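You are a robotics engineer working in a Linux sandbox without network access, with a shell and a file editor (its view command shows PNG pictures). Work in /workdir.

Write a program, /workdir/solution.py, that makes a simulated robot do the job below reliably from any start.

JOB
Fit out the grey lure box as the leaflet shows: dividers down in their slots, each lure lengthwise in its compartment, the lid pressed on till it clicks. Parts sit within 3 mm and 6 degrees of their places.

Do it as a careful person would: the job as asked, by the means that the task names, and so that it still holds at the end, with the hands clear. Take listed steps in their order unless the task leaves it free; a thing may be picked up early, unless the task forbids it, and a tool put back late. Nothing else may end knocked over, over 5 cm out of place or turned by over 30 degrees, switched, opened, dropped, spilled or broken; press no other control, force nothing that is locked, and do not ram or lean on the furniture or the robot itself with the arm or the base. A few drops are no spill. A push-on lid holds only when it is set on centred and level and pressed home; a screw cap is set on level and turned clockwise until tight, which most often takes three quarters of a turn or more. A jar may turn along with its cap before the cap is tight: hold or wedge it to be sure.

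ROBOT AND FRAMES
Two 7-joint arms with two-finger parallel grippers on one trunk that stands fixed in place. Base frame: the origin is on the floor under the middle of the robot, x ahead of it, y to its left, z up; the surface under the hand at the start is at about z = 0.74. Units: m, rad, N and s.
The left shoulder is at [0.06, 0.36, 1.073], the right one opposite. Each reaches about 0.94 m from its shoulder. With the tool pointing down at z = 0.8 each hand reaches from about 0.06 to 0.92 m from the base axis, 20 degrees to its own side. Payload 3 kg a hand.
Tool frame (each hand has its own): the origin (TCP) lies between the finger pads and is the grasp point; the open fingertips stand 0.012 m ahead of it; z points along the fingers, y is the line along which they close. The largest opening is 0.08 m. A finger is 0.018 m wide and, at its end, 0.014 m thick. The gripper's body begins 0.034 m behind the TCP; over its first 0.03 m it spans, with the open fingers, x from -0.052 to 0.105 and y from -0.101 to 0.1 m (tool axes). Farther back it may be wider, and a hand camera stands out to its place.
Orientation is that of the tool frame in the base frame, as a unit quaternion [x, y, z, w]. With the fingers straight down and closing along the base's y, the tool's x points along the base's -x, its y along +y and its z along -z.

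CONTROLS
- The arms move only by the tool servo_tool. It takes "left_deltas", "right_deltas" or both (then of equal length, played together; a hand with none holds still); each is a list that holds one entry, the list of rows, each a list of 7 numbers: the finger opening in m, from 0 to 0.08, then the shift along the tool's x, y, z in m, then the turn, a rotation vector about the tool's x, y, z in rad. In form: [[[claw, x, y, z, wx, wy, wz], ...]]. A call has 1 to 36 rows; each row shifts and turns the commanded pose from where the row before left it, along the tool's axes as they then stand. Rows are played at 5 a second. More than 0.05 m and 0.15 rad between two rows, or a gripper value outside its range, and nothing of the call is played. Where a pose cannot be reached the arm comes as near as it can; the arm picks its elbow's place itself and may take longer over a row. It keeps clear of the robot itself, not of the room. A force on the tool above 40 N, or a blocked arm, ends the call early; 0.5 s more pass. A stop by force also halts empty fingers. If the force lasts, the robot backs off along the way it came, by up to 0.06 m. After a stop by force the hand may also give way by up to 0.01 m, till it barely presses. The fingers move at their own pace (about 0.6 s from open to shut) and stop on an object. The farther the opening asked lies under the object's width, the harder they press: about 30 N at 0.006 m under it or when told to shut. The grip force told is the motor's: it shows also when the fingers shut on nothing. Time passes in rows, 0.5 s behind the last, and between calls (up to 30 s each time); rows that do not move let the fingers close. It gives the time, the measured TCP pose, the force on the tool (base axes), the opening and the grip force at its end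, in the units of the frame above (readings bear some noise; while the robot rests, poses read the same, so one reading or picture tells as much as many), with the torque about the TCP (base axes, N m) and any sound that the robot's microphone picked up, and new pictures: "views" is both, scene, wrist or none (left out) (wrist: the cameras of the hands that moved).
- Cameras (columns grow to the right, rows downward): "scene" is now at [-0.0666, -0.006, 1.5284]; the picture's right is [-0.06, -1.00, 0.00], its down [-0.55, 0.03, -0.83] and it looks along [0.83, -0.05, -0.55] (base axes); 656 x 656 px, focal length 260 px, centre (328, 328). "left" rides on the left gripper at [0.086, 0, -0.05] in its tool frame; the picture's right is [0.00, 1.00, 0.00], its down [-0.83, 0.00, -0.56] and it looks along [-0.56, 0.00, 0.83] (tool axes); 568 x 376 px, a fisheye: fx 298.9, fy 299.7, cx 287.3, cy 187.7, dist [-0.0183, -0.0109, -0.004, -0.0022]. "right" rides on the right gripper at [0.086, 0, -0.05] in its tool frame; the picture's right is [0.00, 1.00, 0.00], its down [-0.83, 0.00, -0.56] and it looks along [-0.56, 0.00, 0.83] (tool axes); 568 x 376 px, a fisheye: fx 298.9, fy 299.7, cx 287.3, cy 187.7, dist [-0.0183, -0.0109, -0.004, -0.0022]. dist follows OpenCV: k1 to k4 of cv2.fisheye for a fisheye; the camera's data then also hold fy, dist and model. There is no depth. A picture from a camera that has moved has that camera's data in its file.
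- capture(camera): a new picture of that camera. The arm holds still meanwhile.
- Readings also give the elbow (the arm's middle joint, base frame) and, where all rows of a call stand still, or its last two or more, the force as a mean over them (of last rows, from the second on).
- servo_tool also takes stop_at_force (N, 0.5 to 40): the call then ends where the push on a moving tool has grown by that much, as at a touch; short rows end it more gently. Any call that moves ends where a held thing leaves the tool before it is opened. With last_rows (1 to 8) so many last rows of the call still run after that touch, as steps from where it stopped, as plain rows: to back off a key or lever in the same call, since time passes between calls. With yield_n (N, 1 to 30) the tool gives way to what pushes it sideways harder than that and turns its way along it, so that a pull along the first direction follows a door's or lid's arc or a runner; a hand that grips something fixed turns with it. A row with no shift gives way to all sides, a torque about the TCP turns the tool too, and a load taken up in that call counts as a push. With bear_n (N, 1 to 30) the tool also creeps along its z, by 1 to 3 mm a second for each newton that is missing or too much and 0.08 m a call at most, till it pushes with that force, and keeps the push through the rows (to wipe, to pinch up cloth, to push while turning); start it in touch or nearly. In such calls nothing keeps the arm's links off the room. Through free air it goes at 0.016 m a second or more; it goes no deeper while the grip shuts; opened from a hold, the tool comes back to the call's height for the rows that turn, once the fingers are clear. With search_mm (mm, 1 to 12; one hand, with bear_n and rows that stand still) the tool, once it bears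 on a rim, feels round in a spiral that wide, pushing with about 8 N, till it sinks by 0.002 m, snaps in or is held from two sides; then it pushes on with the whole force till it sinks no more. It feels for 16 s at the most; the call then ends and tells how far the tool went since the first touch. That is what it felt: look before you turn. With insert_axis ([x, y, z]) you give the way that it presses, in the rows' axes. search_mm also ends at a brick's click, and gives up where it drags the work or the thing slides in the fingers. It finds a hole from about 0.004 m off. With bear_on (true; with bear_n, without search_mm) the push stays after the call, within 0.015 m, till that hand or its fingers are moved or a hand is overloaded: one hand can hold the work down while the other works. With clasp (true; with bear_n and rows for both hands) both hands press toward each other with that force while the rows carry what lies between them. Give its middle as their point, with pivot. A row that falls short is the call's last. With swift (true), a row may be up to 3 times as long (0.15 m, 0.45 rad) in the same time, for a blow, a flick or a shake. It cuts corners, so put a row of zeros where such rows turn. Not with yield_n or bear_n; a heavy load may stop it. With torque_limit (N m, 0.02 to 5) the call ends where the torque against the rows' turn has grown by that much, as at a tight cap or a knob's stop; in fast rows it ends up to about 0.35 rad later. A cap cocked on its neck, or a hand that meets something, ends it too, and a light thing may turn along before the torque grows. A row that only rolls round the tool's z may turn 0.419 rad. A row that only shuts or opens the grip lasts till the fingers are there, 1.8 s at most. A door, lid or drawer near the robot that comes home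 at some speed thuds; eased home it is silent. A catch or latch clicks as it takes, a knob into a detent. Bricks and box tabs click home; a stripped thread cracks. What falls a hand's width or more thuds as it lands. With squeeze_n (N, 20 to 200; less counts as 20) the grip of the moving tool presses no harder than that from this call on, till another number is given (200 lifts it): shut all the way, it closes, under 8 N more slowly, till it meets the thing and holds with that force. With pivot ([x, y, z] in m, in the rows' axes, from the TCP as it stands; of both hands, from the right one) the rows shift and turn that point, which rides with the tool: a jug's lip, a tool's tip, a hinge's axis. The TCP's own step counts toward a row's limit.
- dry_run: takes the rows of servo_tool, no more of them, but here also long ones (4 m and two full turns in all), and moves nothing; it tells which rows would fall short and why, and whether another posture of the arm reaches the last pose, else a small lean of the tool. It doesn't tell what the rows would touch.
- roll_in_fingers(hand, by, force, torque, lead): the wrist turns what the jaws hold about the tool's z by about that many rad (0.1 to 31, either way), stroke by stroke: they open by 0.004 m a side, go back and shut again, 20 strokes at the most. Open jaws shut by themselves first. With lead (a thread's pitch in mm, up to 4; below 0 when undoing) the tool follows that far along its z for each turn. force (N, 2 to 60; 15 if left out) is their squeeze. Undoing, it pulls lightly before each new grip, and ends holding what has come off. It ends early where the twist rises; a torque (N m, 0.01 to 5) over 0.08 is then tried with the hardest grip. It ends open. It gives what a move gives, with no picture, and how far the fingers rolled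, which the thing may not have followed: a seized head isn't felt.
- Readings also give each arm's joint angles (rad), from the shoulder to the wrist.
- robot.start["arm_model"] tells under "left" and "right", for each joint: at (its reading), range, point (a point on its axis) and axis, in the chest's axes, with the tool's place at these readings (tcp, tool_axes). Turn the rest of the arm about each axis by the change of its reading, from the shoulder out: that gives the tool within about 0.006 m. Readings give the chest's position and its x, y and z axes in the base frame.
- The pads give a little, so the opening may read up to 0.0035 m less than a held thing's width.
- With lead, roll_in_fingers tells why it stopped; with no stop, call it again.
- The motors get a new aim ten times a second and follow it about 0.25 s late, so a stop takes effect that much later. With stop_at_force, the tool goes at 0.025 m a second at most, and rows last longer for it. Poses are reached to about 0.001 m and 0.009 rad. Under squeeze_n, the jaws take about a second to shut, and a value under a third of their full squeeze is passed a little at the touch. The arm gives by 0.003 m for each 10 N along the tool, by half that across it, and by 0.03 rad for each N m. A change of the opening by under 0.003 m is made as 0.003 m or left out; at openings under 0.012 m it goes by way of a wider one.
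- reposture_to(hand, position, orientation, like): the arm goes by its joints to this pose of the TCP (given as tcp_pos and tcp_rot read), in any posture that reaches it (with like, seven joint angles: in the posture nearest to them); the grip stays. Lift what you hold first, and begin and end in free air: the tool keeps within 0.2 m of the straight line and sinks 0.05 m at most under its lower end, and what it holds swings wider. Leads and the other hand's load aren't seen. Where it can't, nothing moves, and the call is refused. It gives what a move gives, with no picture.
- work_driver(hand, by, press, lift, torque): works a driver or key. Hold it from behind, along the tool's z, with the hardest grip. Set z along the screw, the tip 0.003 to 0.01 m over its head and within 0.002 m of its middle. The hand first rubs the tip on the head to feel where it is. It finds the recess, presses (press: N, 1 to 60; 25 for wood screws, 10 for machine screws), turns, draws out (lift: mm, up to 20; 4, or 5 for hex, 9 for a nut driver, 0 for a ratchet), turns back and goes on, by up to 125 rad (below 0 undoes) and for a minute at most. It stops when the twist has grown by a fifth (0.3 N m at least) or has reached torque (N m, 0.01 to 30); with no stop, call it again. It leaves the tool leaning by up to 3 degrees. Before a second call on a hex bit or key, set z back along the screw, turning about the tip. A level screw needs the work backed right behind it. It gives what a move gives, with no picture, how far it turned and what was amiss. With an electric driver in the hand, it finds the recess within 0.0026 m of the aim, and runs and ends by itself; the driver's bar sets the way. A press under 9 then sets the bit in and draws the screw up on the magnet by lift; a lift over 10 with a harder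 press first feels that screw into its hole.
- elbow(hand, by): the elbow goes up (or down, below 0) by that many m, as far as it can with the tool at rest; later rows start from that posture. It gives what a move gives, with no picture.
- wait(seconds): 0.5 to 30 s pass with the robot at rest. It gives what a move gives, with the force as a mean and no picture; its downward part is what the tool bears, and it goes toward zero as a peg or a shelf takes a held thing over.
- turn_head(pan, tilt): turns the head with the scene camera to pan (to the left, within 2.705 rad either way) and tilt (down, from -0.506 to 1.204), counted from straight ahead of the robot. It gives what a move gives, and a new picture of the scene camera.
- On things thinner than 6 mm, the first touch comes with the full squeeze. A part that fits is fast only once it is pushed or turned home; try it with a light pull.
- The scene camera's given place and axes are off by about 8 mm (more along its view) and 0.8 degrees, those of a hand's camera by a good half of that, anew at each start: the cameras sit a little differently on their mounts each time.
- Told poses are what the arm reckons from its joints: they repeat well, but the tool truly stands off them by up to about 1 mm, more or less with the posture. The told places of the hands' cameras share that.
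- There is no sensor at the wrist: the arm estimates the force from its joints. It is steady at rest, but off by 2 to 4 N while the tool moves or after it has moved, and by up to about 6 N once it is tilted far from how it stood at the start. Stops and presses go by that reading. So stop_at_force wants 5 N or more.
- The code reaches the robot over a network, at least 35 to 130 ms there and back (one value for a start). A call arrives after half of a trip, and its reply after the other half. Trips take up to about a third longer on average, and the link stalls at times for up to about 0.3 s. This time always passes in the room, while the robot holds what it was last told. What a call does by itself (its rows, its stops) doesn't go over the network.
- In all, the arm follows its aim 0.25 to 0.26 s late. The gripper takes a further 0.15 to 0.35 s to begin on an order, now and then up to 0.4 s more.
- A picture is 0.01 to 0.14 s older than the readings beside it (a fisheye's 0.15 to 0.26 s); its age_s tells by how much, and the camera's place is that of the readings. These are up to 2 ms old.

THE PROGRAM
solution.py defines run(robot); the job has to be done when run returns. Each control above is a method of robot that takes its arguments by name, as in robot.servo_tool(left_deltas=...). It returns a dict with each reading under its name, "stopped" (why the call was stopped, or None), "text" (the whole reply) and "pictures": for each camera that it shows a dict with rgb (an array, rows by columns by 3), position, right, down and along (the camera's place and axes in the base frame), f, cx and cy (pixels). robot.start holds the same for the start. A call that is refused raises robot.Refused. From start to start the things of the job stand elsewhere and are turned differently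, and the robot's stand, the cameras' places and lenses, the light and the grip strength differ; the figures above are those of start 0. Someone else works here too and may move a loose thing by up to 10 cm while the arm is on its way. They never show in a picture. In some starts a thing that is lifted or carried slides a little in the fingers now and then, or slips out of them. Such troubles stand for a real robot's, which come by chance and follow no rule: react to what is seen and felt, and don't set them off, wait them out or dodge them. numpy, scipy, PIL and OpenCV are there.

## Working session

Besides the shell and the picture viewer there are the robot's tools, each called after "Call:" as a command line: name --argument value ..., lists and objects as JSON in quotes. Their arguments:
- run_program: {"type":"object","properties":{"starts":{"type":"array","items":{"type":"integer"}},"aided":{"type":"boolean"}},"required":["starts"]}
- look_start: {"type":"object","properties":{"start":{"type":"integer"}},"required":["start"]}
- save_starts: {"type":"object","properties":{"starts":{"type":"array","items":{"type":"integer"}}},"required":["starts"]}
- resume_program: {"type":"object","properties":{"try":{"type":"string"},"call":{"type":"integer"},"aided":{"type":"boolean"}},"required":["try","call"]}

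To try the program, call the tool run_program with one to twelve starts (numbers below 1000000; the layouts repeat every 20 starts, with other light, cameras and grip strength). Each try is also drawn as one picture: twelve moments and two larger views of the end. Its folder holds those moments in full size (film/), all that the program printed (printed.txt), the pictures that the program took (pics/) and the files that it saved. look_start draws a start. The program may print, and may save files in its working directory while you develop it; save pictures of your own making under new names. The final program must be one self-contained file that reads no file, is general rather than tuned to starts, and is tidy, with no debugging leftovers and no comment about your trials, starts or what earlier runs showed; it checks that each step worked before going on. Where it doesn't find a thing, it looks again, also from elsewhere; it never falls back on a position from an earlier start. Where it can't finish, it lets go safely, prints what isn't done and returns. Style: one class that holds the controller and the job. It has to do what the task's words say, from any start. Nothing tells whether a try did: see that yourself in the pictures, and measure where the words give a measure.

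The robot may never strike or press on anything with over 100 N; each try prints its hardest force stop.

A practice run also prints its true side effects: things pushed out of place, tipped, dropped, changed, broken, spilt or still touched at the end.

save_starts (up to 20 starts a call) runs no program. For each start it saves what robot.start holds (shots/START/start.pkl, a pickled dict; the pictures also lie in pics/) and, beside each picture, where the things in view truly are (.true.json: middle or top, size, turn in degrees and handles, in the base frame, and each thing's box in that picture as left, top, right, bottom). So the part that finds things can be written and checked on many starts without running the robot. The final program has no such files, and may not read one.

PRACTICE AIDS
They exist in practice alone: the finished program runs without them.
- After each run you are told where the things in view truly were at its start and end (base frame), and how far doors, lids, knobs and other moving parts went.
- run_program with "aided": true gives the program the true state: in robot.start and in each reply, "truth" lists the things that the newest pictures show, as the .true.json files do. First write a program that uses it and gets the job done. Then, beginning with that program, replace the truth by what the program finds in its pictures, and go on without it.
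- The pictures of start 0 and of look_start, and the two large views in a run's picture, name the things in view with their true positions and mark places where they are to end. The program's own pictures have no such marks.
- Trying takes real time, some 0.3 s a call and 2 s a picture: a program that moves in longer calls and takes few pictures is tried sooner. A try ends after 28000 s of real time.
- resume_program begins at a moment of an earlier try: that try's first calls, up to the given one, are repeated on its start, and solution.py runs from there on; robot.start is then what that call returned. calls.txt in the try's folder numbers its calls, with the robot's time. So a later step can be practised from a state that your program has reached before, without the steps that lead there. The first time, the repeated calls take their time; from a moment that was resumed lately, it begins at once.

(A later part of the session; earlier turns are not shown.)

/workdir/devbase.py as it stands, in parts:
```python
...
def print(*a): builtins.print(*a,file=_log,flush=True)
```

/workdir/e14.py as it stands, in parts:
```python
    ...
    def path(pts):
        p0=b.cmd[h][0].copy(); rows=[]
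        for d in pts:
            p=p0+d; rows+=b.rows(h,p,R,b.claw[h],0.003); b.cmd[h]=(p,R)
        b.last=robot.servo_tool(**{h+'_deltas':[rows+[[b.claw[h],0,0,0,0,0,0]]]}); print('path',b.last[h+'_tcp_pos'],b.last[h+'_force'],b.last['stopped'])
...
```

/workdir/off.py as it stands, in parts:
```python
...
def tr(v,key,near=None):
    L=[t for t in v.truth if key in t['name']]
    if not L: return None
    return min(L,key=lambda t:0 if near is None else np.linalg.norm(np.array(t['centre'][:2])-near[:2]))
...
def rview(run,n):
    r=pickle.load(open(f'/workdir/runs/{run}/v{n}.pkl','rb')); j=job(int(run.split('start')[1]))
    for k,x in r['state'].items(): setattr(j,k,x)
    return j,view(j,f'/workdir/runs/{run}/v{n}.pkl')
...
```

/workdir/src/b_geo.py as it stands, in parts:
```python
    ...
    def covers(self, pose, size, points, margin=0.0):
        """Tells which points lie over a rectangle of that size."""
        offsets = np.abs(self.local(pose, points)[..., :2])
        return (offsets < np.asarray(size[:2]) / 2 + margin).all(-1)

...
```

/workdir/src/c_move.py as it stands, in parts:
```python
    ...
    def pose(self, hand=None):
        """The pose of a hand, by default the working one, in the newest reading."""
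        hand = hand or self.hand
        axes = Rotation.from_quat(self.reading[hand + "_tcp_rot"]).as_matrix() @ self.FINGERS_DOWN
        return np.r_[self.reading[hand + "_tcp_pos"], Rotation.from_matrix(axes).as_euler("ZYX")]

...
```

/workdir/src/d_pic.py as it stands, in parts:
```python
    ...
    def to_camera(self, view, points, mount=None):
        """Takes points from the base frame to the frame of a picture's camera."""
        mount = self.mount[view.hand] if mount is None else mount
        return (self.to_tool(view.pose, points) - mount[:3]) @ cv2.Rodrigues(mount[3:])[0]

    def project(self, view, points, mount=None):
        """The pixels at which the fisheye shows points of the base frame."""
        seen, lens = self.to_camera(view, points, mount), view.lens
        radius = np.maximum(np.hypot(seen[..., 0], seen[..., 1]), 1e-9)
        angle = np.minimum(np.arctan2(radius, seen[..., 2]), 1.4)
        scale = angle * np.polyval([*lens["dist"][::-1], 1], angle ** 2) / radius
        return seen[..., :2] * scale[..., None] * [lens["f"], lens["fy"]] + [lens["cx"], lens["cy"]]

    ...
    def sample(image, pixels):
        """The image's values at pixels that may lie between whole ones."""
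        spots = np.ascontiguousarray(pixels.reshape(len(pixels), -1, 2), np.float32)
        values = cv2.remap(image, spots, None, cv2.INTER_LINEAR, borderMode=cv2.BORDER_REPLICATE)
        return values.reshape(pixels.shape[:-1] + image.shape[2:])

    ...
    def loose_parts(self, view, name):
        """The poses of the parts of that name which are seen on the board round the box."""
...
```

```bash
cd /workdir && grep -e '> roll_over' -e 'drag  =' -e packed_lure runs/058_start111/log.txt runs/059_start8/log.txt | sed -e 's/TRUE est-true \[[^]]*\]//; s/ \+/ /g; s/runs.0//; s/_start[0-9]*.log.txt//; s/= \[[^]]*\] err/err/' | cut -c1-130; cat > t46.py <<'E'
from off import *
from multiprocessing import Pool
import os,random,collections
cv2.setNumThreads(1)
def one(a):
    run,n=a
    try: j,v=rview(run,n)
    except Exception as e: return []
    if not v.truth or j.board is None or v.pose[2]<0.87: return []
    out=[]
    for name in [*j.LURES,'lid']:
        key={'lid':'clear'}.get(name,name); t=tr(v,key)
        F=j.loose_parts(v,name)
        loose=t is not None and not j.covers(j.box,j.BOX,np.array(t['centre']),0.0) and t['foot_top_z'][0]<0.757
        if loose:
            c=np.array(t['centre']); px=j.project(v,c[None]+[[0,0.04,0],[0,-0.04,0],[0.02,0,0],[-0.02,0,0]]); near=np.linalg.norm(j.to_camera(v,c))<0.36 and (j.sample(v.open,px[None])>0.5).all()
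        if F:
            ok=t is not None and np.linalg.norm(F[0][:2]-t['centre'][:2])<0.02
            out.append((name,'hit' if ok else 'FALSE',run,n))
        elif loose and near: out.append((name,'MISS',run,n))
    return out
A=[]
for d in sorted(glob.glob('runs/0[345]*_start*')):
    if int(d[5:8])<41 or int(d[5:8]) in range(43,49): continue
    ns=sorted(int(os.path.basename(f)[1:-4]) for f in glob.glob(d+'/v*.pkl'))
    if len(ns)<60: continue
    random.seed(d); A+=[(d[5:],n) for n in set(ns[5:8]+random.sample(ns[:85],40))]
with Pool() as P: R=sum(P.map(one,A,8),[])
C=collections.Counter(r[:2] for r in R)
print(len(A),{n:[C[n,k] for k in('hit','MISS','FALSE')] for n in sorted({r[0] for r in R})})
print([(r[0],r[1][0],r[2][:3]+r[2][9:],r[3]) for r in R if r[1]!='hit'][:40])
E
python3 t46.py
```

```text
58: - packed_lure (v1, yellow) err [-2.9 5.1 0. 6.7] rel.box [-49. 6.] yaw 5.0 tilt 90 z [0.758, 0.782]
58: < drag = 0.004987 
58: > roll_over (yellow, 1) t 439.4 left q [0.4 0.5 0. ] max q1 0.45
58: - packed_lure (v2, yellow) err [ 3.5 -0.7 0. -0.7] rel.box [-40. 0.] yaw -1.0 tilt 90 z [0.755, 0.783]
58: < drag = 0.003279 
58: > roll_over (yellow, 1) t 468.1 left q [0.4 0.5 0. ] max q1 0.45
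58: - packed_lure (v3, yellow) err [ 4.1 0.4 -0. 1.2] rel.box [-40. 0.] yaw -78.0 tilt 90 z [0.758, 0.776]
58: < drag = -0.0007712 
58: - packed_lure (v4, yellow) err [-0.5 -0.2 0. -0.4] rel.box [-45. 0.] yaw -77.0 tilt 90 z [0.758, 0.776]
59: - packed_lure (v1, red) err [-9.6 -5.8 -0. 7.1] rel.box [-54. 67.] yaw 4.0 tilt 90 z [0.758, 0.782]
59: < drag = 0.006438 
59: > roll_over (red, 1) t 629.4 left q [0.2 0.3 0.1] max q1 0.29
59: - packed_lure (v2, red) err [ 6.1 2.1 -0. -3.4] rel.box [-37. 72.] yaw -170.0 tilt 90 z [0.758, 0.776]
59: < drag = -0.0001228 
59: - packed_lure (v3, red) err [-0.3 -0.1 0. -1.4] rel.box [-44. 71.] yaw -82.0 tilt 90 z [0.758, 0.776]
59: - packed_lure (v4, yellow) err [ 0.2 -2.2 0. 4.6] rel.box [-43. -2.] yaw 5.0 tilt 90 z [0.755, 0.784]
59: < drag = 0.002856 
59: > roll_over (yellow, 1) t 669.0 left q [0.4 0.4 0.1] max q1 0.39
59: - packed_lure (v5, yellow) err [ 4.4 -0.8 0. 0.8] rel.box [-40. 0.] yaw -82.0 tilt 90 z [0.758, 0.776]
59: < drag = -0.0009247 
59: - packed_lure (v6, yellow) err [-0.4 0.3 0. 0.1] rel.box [-44. 1.] yaw -81.0 tilt 90 z [0.758, 0.776]
1166 {'black': [111, 1, 1], 'blue': [81, 0, 0], 'green': [116, 0, 1], 'lid': [64, 0, 5], 'pink': [138, 0, 0], 'purple': [87, 0, 7], 'red': [137, 0, 0], 'yellow': [127, 0, 9]}
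[('purple', 'F', '0412', 17), ('green', 'F', '0412', 17), ('purple', 'F', '04214', 17), ('yellow', 'F', '04214', 25), ('yellow', 'F', '04217', 6), ('yellow', 'F', '04218', 6), ('purple', 'F', '0428', 16), ('lid', 'F', '0428', 16), ('black', 'M', '0428', 40), ('yellow', 'F', '0429', 6), ('purple', 'F', '0429', 43), ('yellow', 'F', '04917', 6), ('purple', 'F', '04919', 18), ('lid', 'F', '04919', 18), ('lid', 'F', '053102', 43), ('yellow', 'F', '053105', 6), ('purple', 'F', '053105', 16), ('lid', 'F', '053105', 16), ('yellow', 'F', '054111', 6), ('yellow', 'F', '054112', 6), ('purple', 'F', '054112', 14), ('lid', 'F', '054112', 14), ('black', 'F', '054112', 83), ('yellow', 'F', '054113', 6)]
```

```bash
cd /workdir && ls src && wc -l src/*.py && awk 'length>100' src/*.py | head; cat dev.sh; cat sum.py
```

```text
a_head.py
b_geo.py
c_move.py
d_pic.py
e_find.py
f_hand.py
f_stray.py
g_job.py
  117 src/a_head.py
  100 src/b_geo.py
  108 src/c_move.py
  461 src/d_pic.py
   86 src/e_find.py
  259 src/f_hand.py
  171 src/f_stray.py
  241 src/g_job.py
 1543 total
#!/bin/bash
cd /workdir; cat src/[a-z]_*.py devfoot.py $1 > solution.py; python3 -c "import ast;ast.parse(open('solution.py').read())"
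import sys,glob,re
for f in sorted(glob.glob(f'runs/{sys.argv[1]}_start*/log.txt'),key=lambda f:int(f.split('start')[1].split('/')[0])):
    L=open(f).read().split('\n'); n=lambda k:sum(k in l for l in L)
    print(f.split('/')[1],'drags',n('> drag'),'sweeps',n('> sweep'),'rolls',n('> roll_over'),'room',n('> make_room'),'|',open(f.replace('log','printed')).read().strip().replace('\n',' | ').replace('Trouble: ','')[:600])
```

```bash
cd /workdir && cat src/a_head.py src/b_geo.py src/c_move.py
```

```text
"""Fits out the grey lure box as its leaflet shows: dividers, then lures, then the lid.

Lengths are in m and angles in rad. The pose of a hand is (x, y, z, yaw, pitch, roll), with all
angles zero for fingers that point down and close along y. The pose of a thing is (x, y, z, yaw).
"""
from types import SimpleNamespace

import cv2
import numpy as np
from scipy.ndimage import gaussian_filter1d
from scipy.optimize import least_squares
from scipy.spatial.transform import Rotation

MM = 0.001
DEG = np.pi / 180


class LureBoxJob:
    """Controls both arms and does the job."""

    TRIES = 8

    # The robot.
    SIDE = {"left": 1, "right": -1}
    OTHER = {"left": "right", "right": "left"}
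    SHOULDERS = {"left": np.array([0.06, 0.36, 1.073]), "right": np.array([0.06, -0.36, 1.073])}
    ARM, ARM_OFFSET, WRIST = 0.695, 0.088, 0.207
    EASY_REACH, FULL_REACH = 0.74, 0.79
    FINGERTIP = 12 * MM
    FINGERS_DOWN = np.diag([-1.0, 1.0, -1.0])

    # The table, the packing board on it and the box. The box's pose is the middle of its rim.
    TABLE = 0.74
    BOARD = np.array([300, 750, 14]) * MM
    BOX = np.array([135, 216, 34]) * MM
    BOX_DEPTH = 30 * MM
    RIM = TABLE + BOARD[2] + BOX[2]
    CLEAR = RIM + 27 * MM
    RIM_X, RIB_X, RIM_Y = 66.5 * MM, 22.2 * MM, 107 * MM
    DIVIDER = np.array([40, 3, 29]) * MM
    DIVIDER_CORNER = 16.8 * MM
    RACK_PLACE = np.array([50, 42, 13]) * MM
    RACK_BASE = 3 * MM
    LID = np.array([222, 141, 11.3]) * MM
    LID_SKIRT = 7 * MM
    HANDLE = np.array([75, 13.3, 14]) * MM

    # The leaflet's plan, in mm from the middle of the box. All lures head to the box's -y.
    SLOTS = [(44.5, 0), (0, 0), (-44.5, 35.3), (-44.5, -35.3)]
    LURES = {
        "purple": ("pencil", (0, -53)),
        "blue": ("minnow", (44.5, -53)),
        "black": ("crankbait", (-44.5, -70.7)),
        "green": ("minnow", (44.5, 53)),
        "pink": ("popper", (0, 53)),
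        "red": ("crankbait", (-44.5, 70.7)),
        "yellow": ("crankbait", (-44.5, 0)),
    }

    # Lures on their side, in mm: the height, where to grip, how far tailward of its place to let
    # go (a falling lure runs on headward), and the half widths from tail to head.
    SHAPES = {
        "minnow": (16, 10, 4, {-42.5: 2, -34: 4.3, -24: 6.7, -14: 8.6, -4: 9.8, 6: 10.4, 16: 10.5,
                               26: 9.6, 34: 7.6, 39: 5, 43.5: 2}),
        "popper": (19, 10, 4, {-43.5: 1.5, -33.5: 4.8, -23.5: 7.3, -13.5: 9.1, -3.5: 10.2,
                               6.5: 10.5, 16.5: 10.4, 31.5: 10.1, 44.5: 10}),
        "pencil": (17, 5, 3, {-44: 2.5, -38: 5.5, -30: 8, -18: 9.2, 2: 9.4, 17: 8.6, 30: 6.9,
                              40: 4.3, 46.5: 1.5}),
        "crankbait": (18, 6, 1, {-27: 1.5, -19: 5.5, -9: 9.3, 1: 11.5, 8: 12, 16: 10.8, 22: 8,
                                 26.5: 3.5}),
    }
    ROLLED = 1.5 * MM
    CRANKBAIT_EYE = np.array([21.5, 2.5, 6]) * MM

    # Paints: hue and its spread in degrees, the least and the full saturation.
    PAINTS = {
        "green": (117, 35, 0.10, 0.50),
        "blue": (221, 20, 0.12, 0.60),
        "purple": (266, 20, 0.10, 0.55),
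        "pink": (333, 19, 0.10, 0.45),
        "red": (1, 11, 0.20, 0.70),
        "yellow": (48, 11, 0.28, 0.68),
        "orange": (23, 10, 0.55, 0.80),
        "eye": (50, 14, 0.12, 0.30),
    }

    # How far a fit may stray from its guess in x, y, z and yaw.
    LEVEL_FIT = (15 * MM, 15 * MM, 0, 20 * DEG)
    FREE_FIT = (15 * MM, 15 * MM, 15 * MM, 20 * DEG)

    def __init__(self, robot):
        self.robot = robot
        self.troubles = (RuntimeError, ValueError, LookupError, robot.Refused)
        self.reading = robot.start
        self.hand = "left"
        self.opening = {hand: 0.08 for hand in self.SIDE}
        self.mount = {hand: self.told_mount(hand) for hand in self.SIDE}
        self.balance = {}
        self.calibrated = set()
        self.parts = {name: self.lure_model(name) for name in self.LURES}
        self.parts["divider"] = self.divider_model()
        self.parts["lid"] = self.handle_model()
        self.box = None
        self.board = None
        self.rack = []
        self.racked = []
        self.seen = {}
        self.taken_from = {}
        self.box_home = None
        self.filled = set()
        self.felt_flat = set()
        self.unconfirmed = np.zeros(4)
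        self.divider_out = False
        self.lid_out = False
        self.clicked = False
        self.troubled = False

    # ------------------------------------------------------------------ geometry

    @staticmethod
    def wrap(angle, period=2 * np.pi):
        """The angle, brought to within half a period of zero."""
        return (angle + period / 2) % period - period / 2

    @staticmethod
    def place(pose, points):
        """Takes points from a thing's own frame to the base frame."""
        cos, sin = np.cos(pose[3]), np.sin(pose[3])
        return np.asarray(points) @ [[cos, sin, 0], [-sin, cos, 0], [0, 0, 1]] + pose[:3]

    @staticmethod
    def local(pose, points):
        """Takes points from the base frame to a thing's own frame."""
        cos, sin = np.cos(pose[3]), np.sin(pose[3])
        return (np.asarray(points) - pose[:3]) @ [[cos, -sin, 0], [sin, cos, 0], [0, 0, 1]]

    def covers(self, pose, size, points, margin=0.0):
        """Tells which points lie over a rectangle of that size."""
        offsets = np.abs(self.local(pose, points)[..., :2])
        return (offsets < np.asarray(size[:2]) / 2 + margin).all(-1)

    @staticmethod
    def grid(xs, ys, zs):
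        """All points that these coordinates make, one to a row."""
        return np.stack(np.meshgrid(xs, ys, zs, indexing="ij"), -1).reshape(-1, 3)

    def corners(self, size):
        return self.grid(*([-half, half] for half in size / 2))

    def axes(self, pose):
        """The tool's axes in a pose of the hand, as columns."""
        return Rotation.from_euler("ZYX", pose[3:]).as_matrix() @ self.FINGERS_DOWN

    def from_tool(self, pose, points):
        return np.asarray(points) @ self.axes(pose).T + pose[:3]

    def to_tool(self, pose, points):
        return (np.asarray(points) - pose[:3]) @ self.axes(pose)

    # ------------------------------------------------------------------ the parts and their places
    # A part's model holds: its paint, points that span its outline, its size, the height of its
    # middle over what it lies on, the height under which it is hidden, the least share of its
    # outline and the least score that a picture must show, the point to grip it at, the opening to
    # come with, how much higher than it seems it may lie, and the gaps of fingers that hold it.

    def lure_model(self, name):
        """The painted part of a lure's body, head along +x, without its pale belly at -y."""
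        height, grip, lead, widths = self.SHAPES[self.LURES[name][0]]
        along, half = np.array(list(widths.items()), float).T
        turn = np.linspace(-2.5, 2.5, 21)
        points = np.stack([np.outer(along, np.ones_like(turn)), np.outer(half, np.cos(turn)),
                           np.outer(half, np.sin(turn)) * height / 2 / half.max()], -1)
        size = np.array([np.ptp(along), 2 * half.max(), height]) * MM
        return SimpleNamespace(
            paint=name, points=points.reshape(-1, 3) * MM, size=size, middle=size[2] / 2,
            hidden=-np.inf, least_share=0.3, least_score=0.9 if name == "black" else 0.75,
            grip=[grip * MM, 0, self.FINGERTIP + MM - size[2] / 2], opening=36 * MM,
            higher=14 * MM, gaps=(12 * MM, 27 * MM), lead=lead * MM)

    def divider_model(self):
        """A divider as it stands in the rack, whose rails hide its foot."""
        return SimpleNamespace(
            paint="orange", points=self.corners(self.DIVIDER), size=self.DIVIDER, middle=17.5 * MM,
            hidden=-4.5 * MM, least_share=0.3, least_score=0.9,
            grip=[0, 0, 11.5 * MM], opening=20 * MM, higher=2 * MM, gaps=(1 * MM, 4 * MM))

    def handle_model(self):
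        """The black handle in the middle of the clear lid."""
        return SimpleNamespace(
            paint="black", points=self.corners(self.HANDLE), size=self.HANDLE,
            middle=self.LID[2] + self.HANDLE[2] / 2, hidden=-np.inf, least_share=0.55,
            least_score=1.15, grip=[0, 0, 6 * MM], opening=40 * MM, higher=self.BOX[2],
            gaps=(11 * MM, 16 * MM))

    def over_box(self, name, margin=0.0):
        """Tells whether a part was last seen in or over the box."""
        return name in self.seen and self.covers(self.box, self.BOX, self.seen[name][:3], margin)

    def on_lid(self, pose):
        """Tells whether a pose lies over the lid as it was last seen."""
        return "lid" in self.seen and self.covers(self.seen["lid"], self.LID, pose[:3], -3 * MM)

    def goal_of(self, name):
        """The pose in which a lure is to lie in the box."""
        height = self.parts[name].middle - self.BOX_DEPTH
        spot = self.place(self.box, [*np.array(self.LURES[name][1]) * MM, height])
        return np.r_[spot, self.box[3] - np.pi / 2]

    def slot_pose(self, slot):
        """The pose of a divider that is down in its slot."""
        height = self.DIVIDER[2] / 2 - self.BOX_DEPTH
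        return np.r_[self.place(self.box, [*np.array(slot) * MM, height]), self.box[3]]


    def upright_dividers(self):
        """The poses of the dividers that stand in the rack or in their slots."""
        return self.racked + [self.slot_pose(slot) for slot in self.filled]
    # ------------------------------------------------------------------ moving

    def pose(self, hand=None):
        """The pose of a hand, by default the working one, in the newest reading."""
        hand = hand or self.hand
        axes = Rotation.from_quat(self.reading[hand + "_tcp_rot"]).as_matrix() @ self.FINGERS_DOWN
        return np.r_[self.reading[hand + "_tcp_pos"], Rotation.from_matrix(axes).as_euler("ZYX")]

    def gap(self):
        return self.reading[self.hand + "_finger_gap"]

    def holding(self):
        return self.opening[self.hand] == 0 and self.gap() > 0.8 * MM

    def stretch(self, hand, *spots):
        """How far the farthest of these spots lies from a shoulder, seen from above."""
        return max(np.linalg.norm(spot[:2] - self.SHOULDERS[hand][:2]) for spot in spots)

    def within_reach(self, pose):
        """The pose, drawn level towards the shoulder if the arm would else be at full stretch."""
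        way = self.from_tool(pose, [0, 0, -self.WRIST]) - self.SHOULDERS[self.hand]
        reach = np.sqrt(self.ARM ** 2 - way[2] ** 2) + self.ARM_OFFSET
        return pose - np.r_[way[:2] * max(1 - reach / np.linalg.norm(way[:2]), 0), np.zeros(4)]

    def easy_yaw(self, yaw):
        """Of a yaw and its opposite, the one that the working wrist turns to more easily."""
        middle = -30 * DEG * self.SIDE[self.hand]
        return middle + self.wrap(yaw - middle, np.pi)

    def play(self, steps, **options):
        """Plays steps of the working hand and a still one; gives why it stopped, or None."""
        rows = [[self.opening[self.hand], *map(float, step)] for step in [*steps, np.zeros(6)]]
        for first in range(0, len(rows), 36):
            deltas = {self.hand + "_deltas": [rows[first:first + 36]]}
            self.reading = self.robot.servo_tool(**deltas, **options)
            self.clicked |= self.lid_out and "snap" in self.reading["text"]
            if self.reading["stopped"]:
                break
        return self.reading["stopped"]

    def move(self, goal, step=0.04, **options):
        """Moves straight to a pose; gives why it did not get there, or None."""
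        way = goal - self.pose()
        count = int(max(np.linalg.norm(way[:3]) / step, np.abs(way[3:]).sum() / 0.14)) + 1
        poses = np.linspace(self.pose(), goal, count + 1)
        turns = Rotation.from_matrix([self.axes(pose) for pose in poses])
        shifts = [self.to_tool(start, end[:3]) for start, end in zip(poses, poses[1:])]
        stop = self.play(np.c_[shifts, (turns[:-1].inv() * turns[1:]).as_rotvec()], **options)
        miss = np.abs(goal - self.pose())
        if not stop and (miss[:3].max() > 10 * MM or miss[3:].max() > 4 * DEG):
            return "the arm fell short"
        return stop

    def go(self, goal):
        """Moves through free air, where any stop is a trouble."""
        stop = self.move(goal)
        if stop:
            raise RuntimeError(stop)

    def at_height(self, height, pose=None):
        """A pose, by default the working hand's, at another height."""
        pose = self.pose() if pose is None else pose
        return np.r_[pose[:2], height, pose[3:]]

    def rise(self, height=CLEAR):
        if self.pose()[2] < height - 2 * MM:
            self.go(self.at_height(height))

    def lower(self, height, force, step=4 * MM):
        """Sinks to a height or till the force grows by so much; tells whether it met something."""
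        return bool(self.move(self.at_height(height), step, stop_at_force=force))

    def touch_down(self, goal, clearance, doubt=0.0):
        """Sinks to about a pose till the fingertips touch, and eases off so that they can close."""
        if not self.move(self.at_height(goal[2] + doubt + 3 * MM, goal), 15 * MM, stop_at_force=8):
            self.lower(goal[2] - 8 * MM, 6, 1.5 * MM)
        self.go(self.at_height(self.pose()[2] + clearance))

    def set_fingers(self, opening):
        self.opening[self.hand] = float(min(opening, 0.08))
        self.play([])

    def park(self):
        """Takes the empty working hand up and to its own side, in the arm's first posture."""
        place = [0.4, 0.5 * self.SIDE[self.hand], 1.02]
        stop = self.move(self.at_height(max(self.pose()[2], self.CLEAR + 0.08)))
        self.opening[self.hand] = 0.08
        stop = stop or self.move(np.r_[place, 0, 0, 0])
        posture, first = (list(reading[self.hand + "_joint angles"])
                          for reading in (self.reading, self.robot.start))
        if stop or abs(posture[2] - first[2]) > 0.8:
            self.reading = self.robot.reposture_to(hand=self.hand, position=place,
                                                   orientation=[0, 1, 0, 0], like=first)
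            self.go(np.r_[place, 0, 0, 0])

    def change_to(self, hand):
        """Makes a hand the working one, with the other parked and its own camera calibrated."""
        if hand != self.hand:
            self.park()
            self.hand = hand
        if hand not in self.calibrated:
            self.find_box()

    def use(self, *spots):
        """Changes hands if the working one barely reaches these spots and the other does better."""
        if self.stretch(self.hand, *spots) > self.EASY_REACH:
            self.change_to(min(self.SIDE, key=lambda hand: self.stretch(hand, *spots)))
```

```bash
cd /workdir && cat src/d_pic.py
```

```text
    # ------------------------------------------------------------------ pictures

    def told_mount(self, hand):
        """The camera's place and rotation vector in the tool frame, as the robot tells them."""
        picture, pose = self.reading["pictures"][hand], self.pose(hand)
        axes = np.array([picture[key] for key in ("right", "down", "along")]).T
        turn = Rotation.from_matrix(self.axes(pose).T @ axes)
        return np.r_[self.to_tool(pose, picture["position"]), turn.as_rotvec()]

    def look(self):
        """Takes a picture with the working hand, which must be at rest."""
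        picture = self.robot.capture(camera=self.hand)["pictures"][self.hand]
        rgb = cv2.GaussianBlur(np.asarray(picture["rgb"], np.float32), (0, 0), 0.6)
        view = SimpleNamespace(hand=self.hand, lens=picture, pose=self.pose(), gap=self.gap(),
                               rgb=rgb * self.balance.get(self.hand, np.float32(1)), maps={})
        view.open = self.open_field(view)
        return view

    def open_field(self, view):
        """The mask of the pixels that neither the lens's edge nor a finger hides."""
        rows, columns = view.rgb.shape[:2]
        mask = np.zeros((rows, columns), np.float32)
        cv2.circle(mask, (int(view.lens["cx"]), int(view.lens["cy"])), int(view.lens["f"]), 1, -1)
        mask[:3] = mask[-8:] = mask[:, :3] = mask[:, -3:] = 0
        pad = self.grid([-10, 10], [0, 17], [-7, 10])
        shank = np.r_[self.grid([-10, 10], [9, 17], [-6]), self.grid([-12, 12], [25, 40], [-34])]
        for side in (1, -1):
            for block in (pad, shank):
                points = (block * MM + [0, view.gap / 2, 0]) * [1, side, 1]
                pixels = self.project(view, self.from_tool(view.pose, points))
                cv2.fillConvexPoly(mask, cv2.convexHull(np.rint(pixels).astype(np.int32)), 0)
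        return mask

    def to_camera(self, view, points, mount=None):
        """Takes points from the base frame to the frame of a picture's camera."""
        mount = self.mount[view.hand] if mount is None else mount
        return (self.to_tool(view.pose, points) - mount[:3]) @ cv2.Rodrigues(mount[3:])[0]

    def project(self, view, points, mount=None):
        """The pixels at which the fisheye shows points of the base frame."""
        seen, lens = self.to_camera(view, points, mount), view.lens
        radius = np.maximum(np.hypot(seen[..., 0], seen[..., 1]), 1e-9)
        angle = np.minimum(np.arctan2(radius, seen[..., 2]), 1.4)
        scale = angle * np.polyval([*lens["dist"][::-1], 1], angle ** 2) / radius
        return seen[..., :2] * scale[..., None] * [lens["f"], lens["fy"]] + [lens["cx"], lens["cy"]]

    @staticmethod
    def sample(image, pixels):
        """The image's values at pixels that may lie between whole ones."""
        spots = np.ascontiguousarray(pixels.reshape(len(pixels), -1, 2), np.float32)
        values = cv2.remap(image, spots, None, cv2.INTER_LINEAR, borderMode=cv2.BORDER_REPLICATE)
        return values.reshape(pixels.shape[:-1] + image.shape[2:])

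    def colour_map(self, view, name):
        """Per pixel: how much it is of a paint, how warm or red an orange it is, or its blue."""
        if name not in view.maps:
            (red, green, blue), top = view.rgb.transpose(2, 0, 1), view.rgb.max(-1)
            hues = cv2.cvtColor(view.rgb, cv2.COLOR_RGB2HSV)[..., 0]
            if name == "warmth":
                result = (red - blue) / (red + blue + 10)
            elif name == "redness":
                result = (red - green) / (red + green + 10) * (np.abs(hues - 22) < 10)
            elif name == "rim":
                result = np.log(blue + 8)
            elif name == "black":
                usual = np.median(top[view.open > 0])
                warmth = np.clip(self.colour_map(view, "warmth"), 0, 0.15)
                colour = np.clip((top - view.rgb.min(-1)) / (top + 10) - 0.25, 0, 0.3)
                darkness = np.log((usual + 8) / (top + 8))
                result = np.clip(darkness - 4 * warmth - 4 * colour + 0.2, -0.5, 2)
            else:
                hue, spread, least, full = self.PAINTS[name]
                likeness = np.exp(-(self.wrap(hues - hue, 360) / spread) ** 4)
                saturation = (top - view.rgb.min(-1)) / (top + 8)
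                result = np.clip((saturation - least) / (full - least), 0, 1) * likeness
            view.maps[name] = result.astype(np.float32)
        return view.maps[name]

    def plan_view(self, view, frame, size, step):
        """A level grid of points about a frame, with their pixels and whether they are in sight."""
        xs, ys = (np.arange(-side / 2, side / 2, step) for side in size)
        points = self.place(frame, self.grid(xs, ys, [0])).reshape(len(xs), len(ys), 3)
        pixels = self.project(view, points)
        return points, pixels, self.sample(view.open, pixels) > 0.5

    # ------------------------------------------------------------------ fitting edges

    def cross_lines(self, view, points, ahead, outside):
        """The pixels of points on edges, and the edges' normals in the picture towards outside."""
        pixels = self.project(view, points)
        along = self.project(view, ahead) - pixels
        lengths = np.maximum(np.linalg.norm(along, axis=1), 1e-9)
        normals = along[:, ::-1] * [1, -1] / lengths[:, None]
        flip = np.sign(((self.project(view, outside) - pixels) * normals).sum(1))
        return pixels, normals * flip[:, None]

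    def slopes(self, image, pixels, normals, reach, span):
        """The slope of an image across each edge, every quarter pixel, averaged along the edge."""
        offsets = np.arange(-reach - 3, reach + 3.01, 0.25)[:, None, None]
        sweep = np.linspace(-span, span, 5)[:, None] * (normals[:, None, None, ::-1] * [1, -1])
        spots = pixels[:, None, None] + offsets * normals[:, None, None] + sweep
        profiles = self.sample(image, spots).mean(2)
        return 4 * gaussian_filter1d(profiles, 2.5, axis=1, order=1)[:, 12:-12]

    def strongest(self, view, score, least, points, pixels, normals, in_sight=None):
        """Picks the best peak across each edge and keeps the edges that have a clear one."""
        best = np.clip(score.argmax(1), 1, score.shape[1] - 2)
        before, peak, after = (score[np.arange(len(best)), best + step] for step in (-1, 0, 1))
        fine = np.clip((before - after) / np.minimum(2 * (before - 2 * peak + after), -1e-9), -1, 1)
        offset = (best + fine - (score.shape[1] - 1) / 2) / 4
        if in_sight is None:
            in_sight = self.sample(view.open, pixels[None])[0] > 0.5
        keep = in_sight & (peak > least) & (peak >= np.maximum(before, after))
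        return SimpleNamespace(view=view, points=points[keep], normals=normals[keep],
                               pixels=(pixels + normals * offset[:, None])[keep],
                               tried=in_sight.sum())

    def misfit(self, edges, points, mount=None):
        """By how many pixels these points show off the edges that were found for them."""
        return ((self.project(edges.view, points, mount) - edges.pixels) * edges.normals).sum(1)

    @staticmethod
    def solve(misfit, guess, prior, spread, noise):
        """Robust least squares; a value with no spread stays at its prior."""
        spread = np.asarray(spread, float)
        free = spread > 0

        def values(steps):
            result = np.array(prior, float)
            result[free] += steps * spread[free]
            return result

        def cost(steps):
            errors = misfit(values(steps)) / noise
            return np.r_[np.sign(errors) * np.sqrt(np.log1p(errors ** 2)), steps]

        return values(least_squares(cost, (guess - prior)[free] / spread[free], max_nfev=12).x)

    # ------------------------------------------------------------------ cameras

    def finger_marks(self, gap):
        """Points on the dark pads' edges in the tool frame, with the ways along and across them."""
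        marks = ([((9, 10.2, z), (0, 0, 1), (0, 1, 0)) for z in (-2, 1, 4, 6)]
                 + [((9, y, 8.5), (0, 1, 0), (0, 0, 1)) for y in (4, 6, 8)]
                 + [((x, 10, -6.2), (1, 0, 0), (0, 0, -1)) for x in (-5, -1, 3, 6)])
        marks = np.array(marks) * MM
        marks[:, 0, 1] += gap / 2
        return np.r_[marks, marks * [1, -1, 1]].transpose(1, 0, 2)

    def finger_edges(self, view, reach):
        """Finds the pads' edges within so many pixels of where they are expected."""
        points, along, across = self.finger_marks(view.gap)
        pixels, normals = self.cross_lines(
            view, *self.from_tool(view.pose, [points, points + along, points + across]))
        score = self.slopes(view.rgb.mean(-1), pixels, normals, reach, 2)
        return self.strongest(view, score, 3, points, pixels, normals, np.ones(len(points), bool))

    def place_camera(self, view):
        """Finds the camera's place from the open fingers, and its white balance from their grey."""
        points, _, across = self.finger_marks(view.gap)
        shifts = self.grid(*[np.arange(-14, 14.1) * MM] * 3)[:, None]
        shade = np.log(view.rgb.mean(-1) + 8)
        light, dark = (self.sample(shade, self.project(view, self.from_tool(view.pose, p - shifts)))
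                       for p in (points + across, points - across))
        contrast = np.sqrt(np.maximum(light - dark, 0)).sum(1)
        self.mount[view.hand][:3] += shifts[contrast.argmax(), 0]
        backs = np.array([-1, 1]) * (view.gap / 2 + 12.7 * MM)
        grey = self.from_tool(view.pose, self.grid([9 * MM], backs, np.arange(-3, 7) * MM))
        colour = self.sample(view.rgb, self.project(view, grey)[None])[0].mean(0)
        self.balance[view.hand] = colour.mean() / colour

    def refine_camera(self, views, box):
        """Fits the camera's mount to the fingers and to the level rim of the box."""
        hand = views[0].hand
        prior = np.r_[self.mount[hand], np.tile(box, len(views))]
        spread = [5 * MM] * 3 + [0.6 * DEG] * 3 + [20 * MM, 20 * MM, 2 * MM, 5 * DEG] * len(views)
        state = prior
        for reach in (8, 4, 2, 2):
            rims = [self.rim_edges(view, pose, reach)
                    for view, pose in zip(views, state[6:].reshape(-1, 4))]
            fingers = [self.finger_edges(view, reach) for view in views]

            def misfit(values):
                return np.concatenate(
                    [self.misfit(edges, self.place(pose, edges.points), values[:6])
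                     for edges, pose in zip(rims, values[6:].reshape(-1, 4))]
                    + [self.misfit(edges, self.from_tool(edges.view.pose, edges.points), values[:6])
                       for edges in fingers])

            state = self.solve(misfit, state, prior, spread, reach / 5)
            self.mount[hand] = state[:6].copy()

    # ------------------------------------------------------------------ seeing the box

    def rim_edges(self, view, box, reach):
        """Finds the tops of the box's walls, which show as light bands."""
        lengthwise = self.grid([-self.RIM_X, -self.RIB_X, self.RIB_X, self.RIM_X],
                               np.outer([-1, 1], [12, 23, 46, 56, 69, 82, 95]).ravel() * MM, [0])
        ends = self.grid(np.add.outer([-44.5, 0, 44.5], [-12, -4, 4, 12]).ravel() * MM,
                         [-self.RIM_Y, self.RIM_Y], [0])
        points = np.r_[lengthwise, ends]
        across = np.repeat([[1, 0, 0], [0, 1, 0]], [len(lengthwise), len(ends)], axis=0)
        half = across * np.where(np.abs(points[:, :1]) == self.RIB_X, 1.25 * MM, 1.0 * MM)
        pixels, normals = self.cross_lines(
            view, *self.place(box, [points, points + half[:, [1, 0, 2]], points + half]))
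        rise, fall = (side * self.slopes(self.colour_map(view, "rim"),
                                         self.project(view, self.place(box, points - side * half)),
                                         normals, reach, 4) for side in (1, -1))
        score = rise + fall + 2 * np.sqrt(np.maximum(rise, 0) * np.maximum(fall, 0))
        in_sight = self.sample(view.open, pixels[None])[0] > 0.5
        in_sight[len(lengthwise):] &= in_sight[len(lengthwise):].sum() >= 8
        return self.strongest(view, score, 0.05, points, pixels, normals, in_sight)

    def fit_box(self, view, guess):
        """The box's pose near a guess, or None where the picture doesn't bear it out."""
        box = guess
        for reach in (14, 6, 3, 2):
            edges = self.rim_edges(view, box, reach)
            box = self.solve(lambda pose: self.misfit(edges, self.place(pose, edges.points)),
                             box, guess, [10 * MM, 10 * MM, 2 * MM, 5 * DEG], reach / 5)
        good = np.abs(self.misfit(edges, self.place(box, edges.points))) < 1
        ends = np.abs(edges.points[:, 1]) == self.RIM_Y
        return box if good[ends].sum() >= 4 and good.sum() > max(0.55 * edges.tried, 15) else None

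    def shows_dividers(self, view):
        """Tells whether a divider shows in its slot: a sign that the box has not been moved."""
        face = self.grid([-12, 0, 12], [0], [0, 5, 10]) * MM
        faces = np.array([self.place(self.slot_pose(slot), face) for slot in self.SLOTS])
        paint = self.sample(self.colour_map(view, "orange") * view.open, self.project(view, faces))
        return paint.mean(1).max() > 0.1

    def bright_patches(self, plan, points, size, ring, count):
        """The poses of the rectangles in a plan view that stand out most from a ring round them."""
        step = np.linalg.norm(points[0, 1] - points[0, 0])
        half = int((np.hypot(*size[:2]) / 2 + 1.5 * ring[1]) / step)
        span = np.arange(-half, half + 1) * step
        window = self.grid(span, span, [0]).reshape(len(span), len(span), 3)
        turns, scores = np.arange(-90, 90, 4) * DEG, []
        for turn in turns:
            inner, gap, outer = (self.covers(np.array([0, 0, 0, turn]), size, window, margin)
                                 for margin in (0, *ring))
            kernel = inner / inner.sum() - (outer & ~gap) / (outer & ~gap).sum()
            scores.append(cv2.filter2D(np.float32(plan), -1, np.float32(kernel)))
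        scores = np.array(scores)
        for _ in range(count):
            turn, row, column = np.unravel_index(scores.argmax(), scores.shape)
            yield np.r_[points[row, column], turns[turn]]
            scores[:, np.linalg.norm(points - points[row, column], axis=-1) < size[0] / 3] = -np.inf

    def spot_box(self, view):
        """Searches a whole picture for a grey patch on the board that fits the box's rim."""
        frame = np.array([0.6, 0, self.RIM - self.BOX[2] / 2, 0])
        points, pixels, in_sight = self.plan_view(view, frame, (0.8, 1.2), 3 * MM)
        warmth = np.clip(self.sample(self.colour_map(view, "warmth"), pixels), 0, 0.1)
        grey = np.where(in_sight, -warmth, -0.05)
        for patch in self.bright_patches(grey, points, self.BOX, (12 * MM, 30 * MM), 3):
            for nudge in self.grid([0, -1, 1], [0, -1, 1], [0]) * 12 * MM:
                box = self.fit_box(view, self.at_height(self.RIM, patch + np.r_[nudge, 0]))
                if box is not None:
                    return box
        return None

    def spot_board(self, view):
        """The pose of the board's top: the rectangle with most of the colour round the box."""
        step, fits = 2 * MM, []
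        window = np.rint(self.BOARD[1::-1] / step).astype(int)
        for turn in np.arange(-12, 12.1) * DEG:
            frame = np.r_[self.box[:2], self.TABLE + self.BOARD[2], self.box[3] + turn]
            points, pixels, in_sight = self.plan_view(view, frame, self.BOARD[:2] + 0.35, step)
            warmth = self.sample(self.colour_map(view, "warmth"), pixels)
            inner, outer = (self.covers(self.box, self.BOX, points, ring) for ring in (0.015, 0.03))
            alike = np.abs(warmth / np.median(warmth[outer & ~inner]) - 1) < 0.6
            score = cv2.blur(np.where(alike, 1.0, -1.0) * in_sight, window,
                             borderType=cv2.BORDER_CONSTANT)
            fits.append((score.max(), np.r_[points.reshape(-1, 3)[score.argmax()], frame[3]]))
        return max(fits, key=lambda fit: fit[0])[1]

    # ------------------------------------------------------------------ seeing the loose parts

    def outline(self, view, part, pose):
        """Points of a part that lie on its outline in a picture, with their pixels and normals."""
        seen = self.to_camera(view, self.place(pose, part.points))
        flat = (seen[:, :2] / np.maximum(seen[:, 2:], 1e-3)).astype(np.float32)
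        hull = cv2.convexHull(flat, returnPoints=False)[:, 0]
        hull = np.r_[hull, hull[0]]
        run = np.r_[0, np.cumsum(np.linalg.norm(np.diff(flat[hull], axis=0), axis=1))]
        marks = (np.arange(72) + 0.5) / 72 * run[-1]
        points, ahead = (np.stack([np.interp(at, run, axis) for axis in part.points[hull].T], 1)
                         for at in (marks, marks + run[-1] / 500))
        shown = points[:, 2] > part.hidden
        points, ahead = points[shown], ahead[shown]
        return (points, *self.cross_lines(view, *self.place(pose, [points, ahead, points * 1.1])))

    def contrast(self, view, part, pose, width):
        """How much more of the part's paint lies just inside its outline than just outside."""
        _, pixels, normals = self.outline(view, part, pose)
        in_sight = self.sample(view.open, pixels[None])[0] > 0.5
        steps = np.array([-1, -0.5, 0.5, 1])[:, None, None] * width
        paint = self.sample(self.colour_map(view, part.paint), pixels + steps * normals)
        drops = np.clip(paint[:2].mean(0) - paint[2:].mean(0), -0.3, 0.8)
        return drops[in_sight].sum() / max(in_sight.sum(), 24)

    def fit_part(self, view, part, guess, spread=LEVEL_FIT):
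        """Fits a part's outline near a guess; gives the pose and the share of it that fits."""
        pose = guess
        for reach in (10, 6, 3, 3):
            points, pixels, normals = self.outline(view, part, pose)
            score = -self.slopes(self.colour_map(view, part.paint), pixels, normals, reach, 1)
            edges = self.strongest(view, score, 0.05, points, pixels, normals)
            pose = self.solve(lambda value: self.misfit(edges, self.place(value, edges.points)),
                              pose, guess, spread, reach / 4)
        errors = self.misfit(edges, self.place(pose, edges.points))
        if len(errors):
            # Blur shifts all edges alike.
            errors -= np.clip(np.median(errors), -1, 1)
        return pose, np.exp(-(errors / 1.5) ** 2).sum() / max(edges.tried, 24)

    def spot_parts(self, view, part, ground, size, field):
        """The poses of such parts on a level rectangle and in a mask of pixels, surest first."""
        step = 1.5 * MM
        points, pixels, _ = self.plan_view(view, ground + [0, 0, part.middle, 0], size, step)
        mask = self.sample(self.colour_map(view, part.paint) * field, pixels) > 0.5
        mask = cv2.morphologyEx(mask.astype(np.uint8), cv2.MORPH_CLOSE, np.ones((3, 3), np.uint8))
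        count, labels, stats, _ = cv2.connectedComponentsWithStats(mask)
        found = []
        for label in range(1, count):
            area = stats[label, cv2.CC_STAT_AREA] * step ** 2
            if not 0.25 * np.prod(part.size[:2]) < area < 0.004:
                continue
            middle = points[labels == label].mean(0)
            guesses = [np.r_[middle, turn] for turn in np.arange(-90, 90, 12) * DEG]
            guess = max(guesses, key=lambda pose: self.contrast(view, part, pose, 5))
            fits = [self.fit_part(view, part, guess + [0, 0, 0, turn]) for turn in (0, np.pi)]
            pose, share = max(fits, key=lambda fit: fit[1])
            contrast = self.contrast(view, part, pose, 4)
            if share > part.least_share and contrast > 0.3 and share + contrast > part.least_score:
                found.append((share + contrast, pose))
        return [pose for _, pose in sorted(found, key=lambda fit: -fit[0])]

    def loose_parts(self, view, name):
        """The poses of the parts of that name which are seen on the board round the box."""
        part = self.parts[name]
        edges = self.grid(*(np.linspace(-half, half, 9) for half in self.BOX[:2] / 2),
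                          [0, -self.BOX[2]])
        box = np.rint(self.project(view, self.place(self.box, edges))).astype(np.int32)
        field = cv2.fillConvexPoly(view.open.copy(), cv2.convexHull(box), 0)
        found = self.spot_parts(view, part, self.board, self.BOARD[:2] + 0.04, field)
        if name == "lid":
            found = [self.propped_up(view, part, pose) for pose in found
                     if self.covers(self.board, self.BOARD, pose[:3], -0.02)]
        if name == "lid" and self.lid_out and not found:
            found = self.fallen_lid(view)
        if name == "black" and "lid" in self.seen:
            found = [pose for pose in found
                     if not self.covers(self.seen["lid"], self.HANDLE, pose[:3], 0.01)]
        if name in self.LURES:
            found = [self.fit_part(view, part, pose + [0, 0, self.LID[2], 0])[0]
                     if self.on_lid(pose) else pose for pose in found]
        return found

    def propped_up(self, view, part, pose):
        """A part's pose, raised if the part looks clearly too large for lying flat."""
        free = self.fit_part(view, part, pose, self.FREE_FIT)[0]
        return free if free[2] > pose[2] + 8 * MM else pose

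    def fallen_lid(self, view):
        """The pose, if any, that fits the handle of a lid which lies or leans on the box."""
        part = self.parts["lid"]
        frame = np.r_[self.box[:2], self.RIM + part.middle / 2, 0]
        points, pixels, in_sight = self.plan_view(view, frame, (0.36, 0.56), 2 * MM)
        dark = np.clip(self.sample(self.colour_map(view, "black"), pixels), 0.3, 1.2)
        patches = self.bright_patches(np.where(in_sight, dark, 0.7), points, self.HANDLE,
                                      (5 * MM, 11 * MM), 12)
        pose, share = max((self.fit_part(view, part, patch, self.FREE_FIT) for patch in patches),
                          key=lambda fit: fit[1])
        return [pose] if share > 0.72 else []

    def stray_divider(self, view):
        """The pose and size, seen from above, of a divider that is neither racked nor in its slot.

        Its longer side lies along x, and the rounded corners of its foot at -y.
        """
        field = view.open.copy()
        for pose in self.upright_dividers():
            corners = self.corners(self.DIVIDER + np.array([18, 6, 4]) * MM)
            pixels = self.project(view, self.place(pose, corners))
            cv2.fillConvexPoly(field, cv2.convexHull(np.rint(pixels).astype(np.int32)), 0)
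        step, level = 0.5 * MM, self.board + [0, 0, self.DIVIDER[1], 0]
        points, pixels, _ = self.plan_view(view, level, self.BOARD[:2] + 0.04, step)
        wooden = sum(self.covers(place, self.RACK_PLACE, points, 0.015) for place in self.rack) > 0
        mask = self.sample(self.colour_map(view, "redness") * field, pixels) > 0.15 + 0.07 * wooden
        mask = cv2.morphologyEx(mask.astype(np.uint8), cv2.MORPH_OPEN, np.ones((5, 5), np.uint8))
        _, labels, stats, _ = cv2.connectedComponentsWithStats(mask)
        areas = np.r_[0, stats[1:, cv2.CC_STAT_AREA]] * step ** 2
        if areas.max() < 100 * MM ** 2:
            return None
        patch = points[labels == areas.argmax()]
        middle, size, turn = cv2.minAreaRect((patch[:, :2] / MM).astype(np.float32))
        pose = np.r_[np.array(middle) * MM, level[2], (turn + 90 * (size[0] < size[1])) * DEG]
        x, y = self.local(pose, patch)[:, :2].T
        sharpness = [sum((side * x + end * y).max() for side in (1, -1)) for end in (1, -1)]
        pose[3] += np.pi * np.argmax(sharpness)
        return pose, np.sort(size)[::-1] * MM

    def packed_lure(self, view, name):
        """The pose of a lure in its compartment, or None if it isn't there."""
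        part, goal = self.parts[name], self.goal_of(name)
        if name == "black":
            return self.packed_black_lure(view, part, goal)
        floor = goal - [0, 0, part.middle, 0]
        found = self.spot_parts(view, part, floor, (part.size[0] + 0.03, 0.05), view.open)
        return found[0] if found else None

    def is_belly_up(self, view, name, pose):
        """Tells whether a lure shows its pale belly on top."""
        size = self.parts[name].size
        top = self.grid(np.linspace(-0.1, 0.2, 7) * size[0], np.arange(-3, 4) * MM, [size[2] / 2])
        pixels = self.project(view, self.place(pose, top))[None]
        colour = np.median(self.sample(view.rgb, pixels)[0], axis=0)
        return colour.min() > 0.7 * max(colour.max(), np.median(view.rgb))

    def packed_black_lure(self, view, part, goal):
        """It hardly shows among the shadows, so it is found by its eye and then by any edges."""
        level = goal + [0, 0, self.CRANKBAIT_EYE[2], 0]
        points, pixels, _ = self.plan_view(view, level, (0.064, 0.036), 0.5 * MM)
        paint = self.sample(self.colour_map(view, "eye") * view.rgb[..., 1], pixels)
        paint = cv2.GaussianBlur(paint, (0, 0), 3)
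        if paint.max() < 15:
            return None
        eye = points.reshape(-1, 3)[paint.argmax()]
        heading = goal[3] + np.pi * (self.local(goal, eye)[0] < 0)
        poses = [np.r_[self.place(np.r_[eye, yaw], -self.CRANKBAIT_EYE), yaw]
                 for yaw in heading + np.arange(-30, 31, 2) * DEG]
        shifts = self.grid(np.arange(-1.5, 1.6, 0.5), np.arange(-2, 6.1, 0.5), [0]) * MM
        return self.trace_part(view, part, poses, shifts)

    def trace_part(self, view, part, poses, shifts):
        """Of these poses and shifts, the pose whose outline follows light or dark edges best."""
        shade = np.log(view.rgb.max(-1) + 8)
        slope = np.dstack([cv2.Sobel(shade, cv2.CV_32F, *order) / 8 for order in ((1, 0), (0, 1))])
        fits = []
        for pose in poses:
            points, _, normals = self.outline(view, part, pose)
            pixels = self.project(view, self.place(pose, points + shifts[:, None]))
            slopes = self.sample(slope, pixels)
            across, along = (np.abs((slopes * way).sum(-1))
                             for way in (normals, normals[:, ::-1] * [1, -1]))
            score = np.tanh(np.maximum(across - along, 0) / 0.05).mean(1)
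            fits.append((score.max(), np.r_[self.place(pose, shifts[score.argmax()]), pose[3]]))
        return max(fits, key=lambda fit: fit[0])[1]

    def divider_foot(self, view, depth):
        """The middle of the held divider's lower edge in the tool frame, found by its corner."""
        xs, ys = np.arange(-10, 10, 0.1) * MM, np.arange(-4, 4.1, 0.2) * MM
        corner = self.grid(xs + self.DIVIDER_CORNER, ys, [depth]).reshape(len(xs), len(ys), 3)
        colour = self.sample(view.rgb, self.project(view, self.from_tool(view.pose, corner)))
        paint = np.maximum(colour[..., 0] - colour[..., 2], 0)
        end = gaussian_filter1d(paint.max(1), 5, order=1).argmin()
        across = (paint[max(end - 40, 0):end + 1] ** 2).sum(0)
        return np.array([xs[end], across @ ys / max(across.sum(), 1e-6), depth])
```

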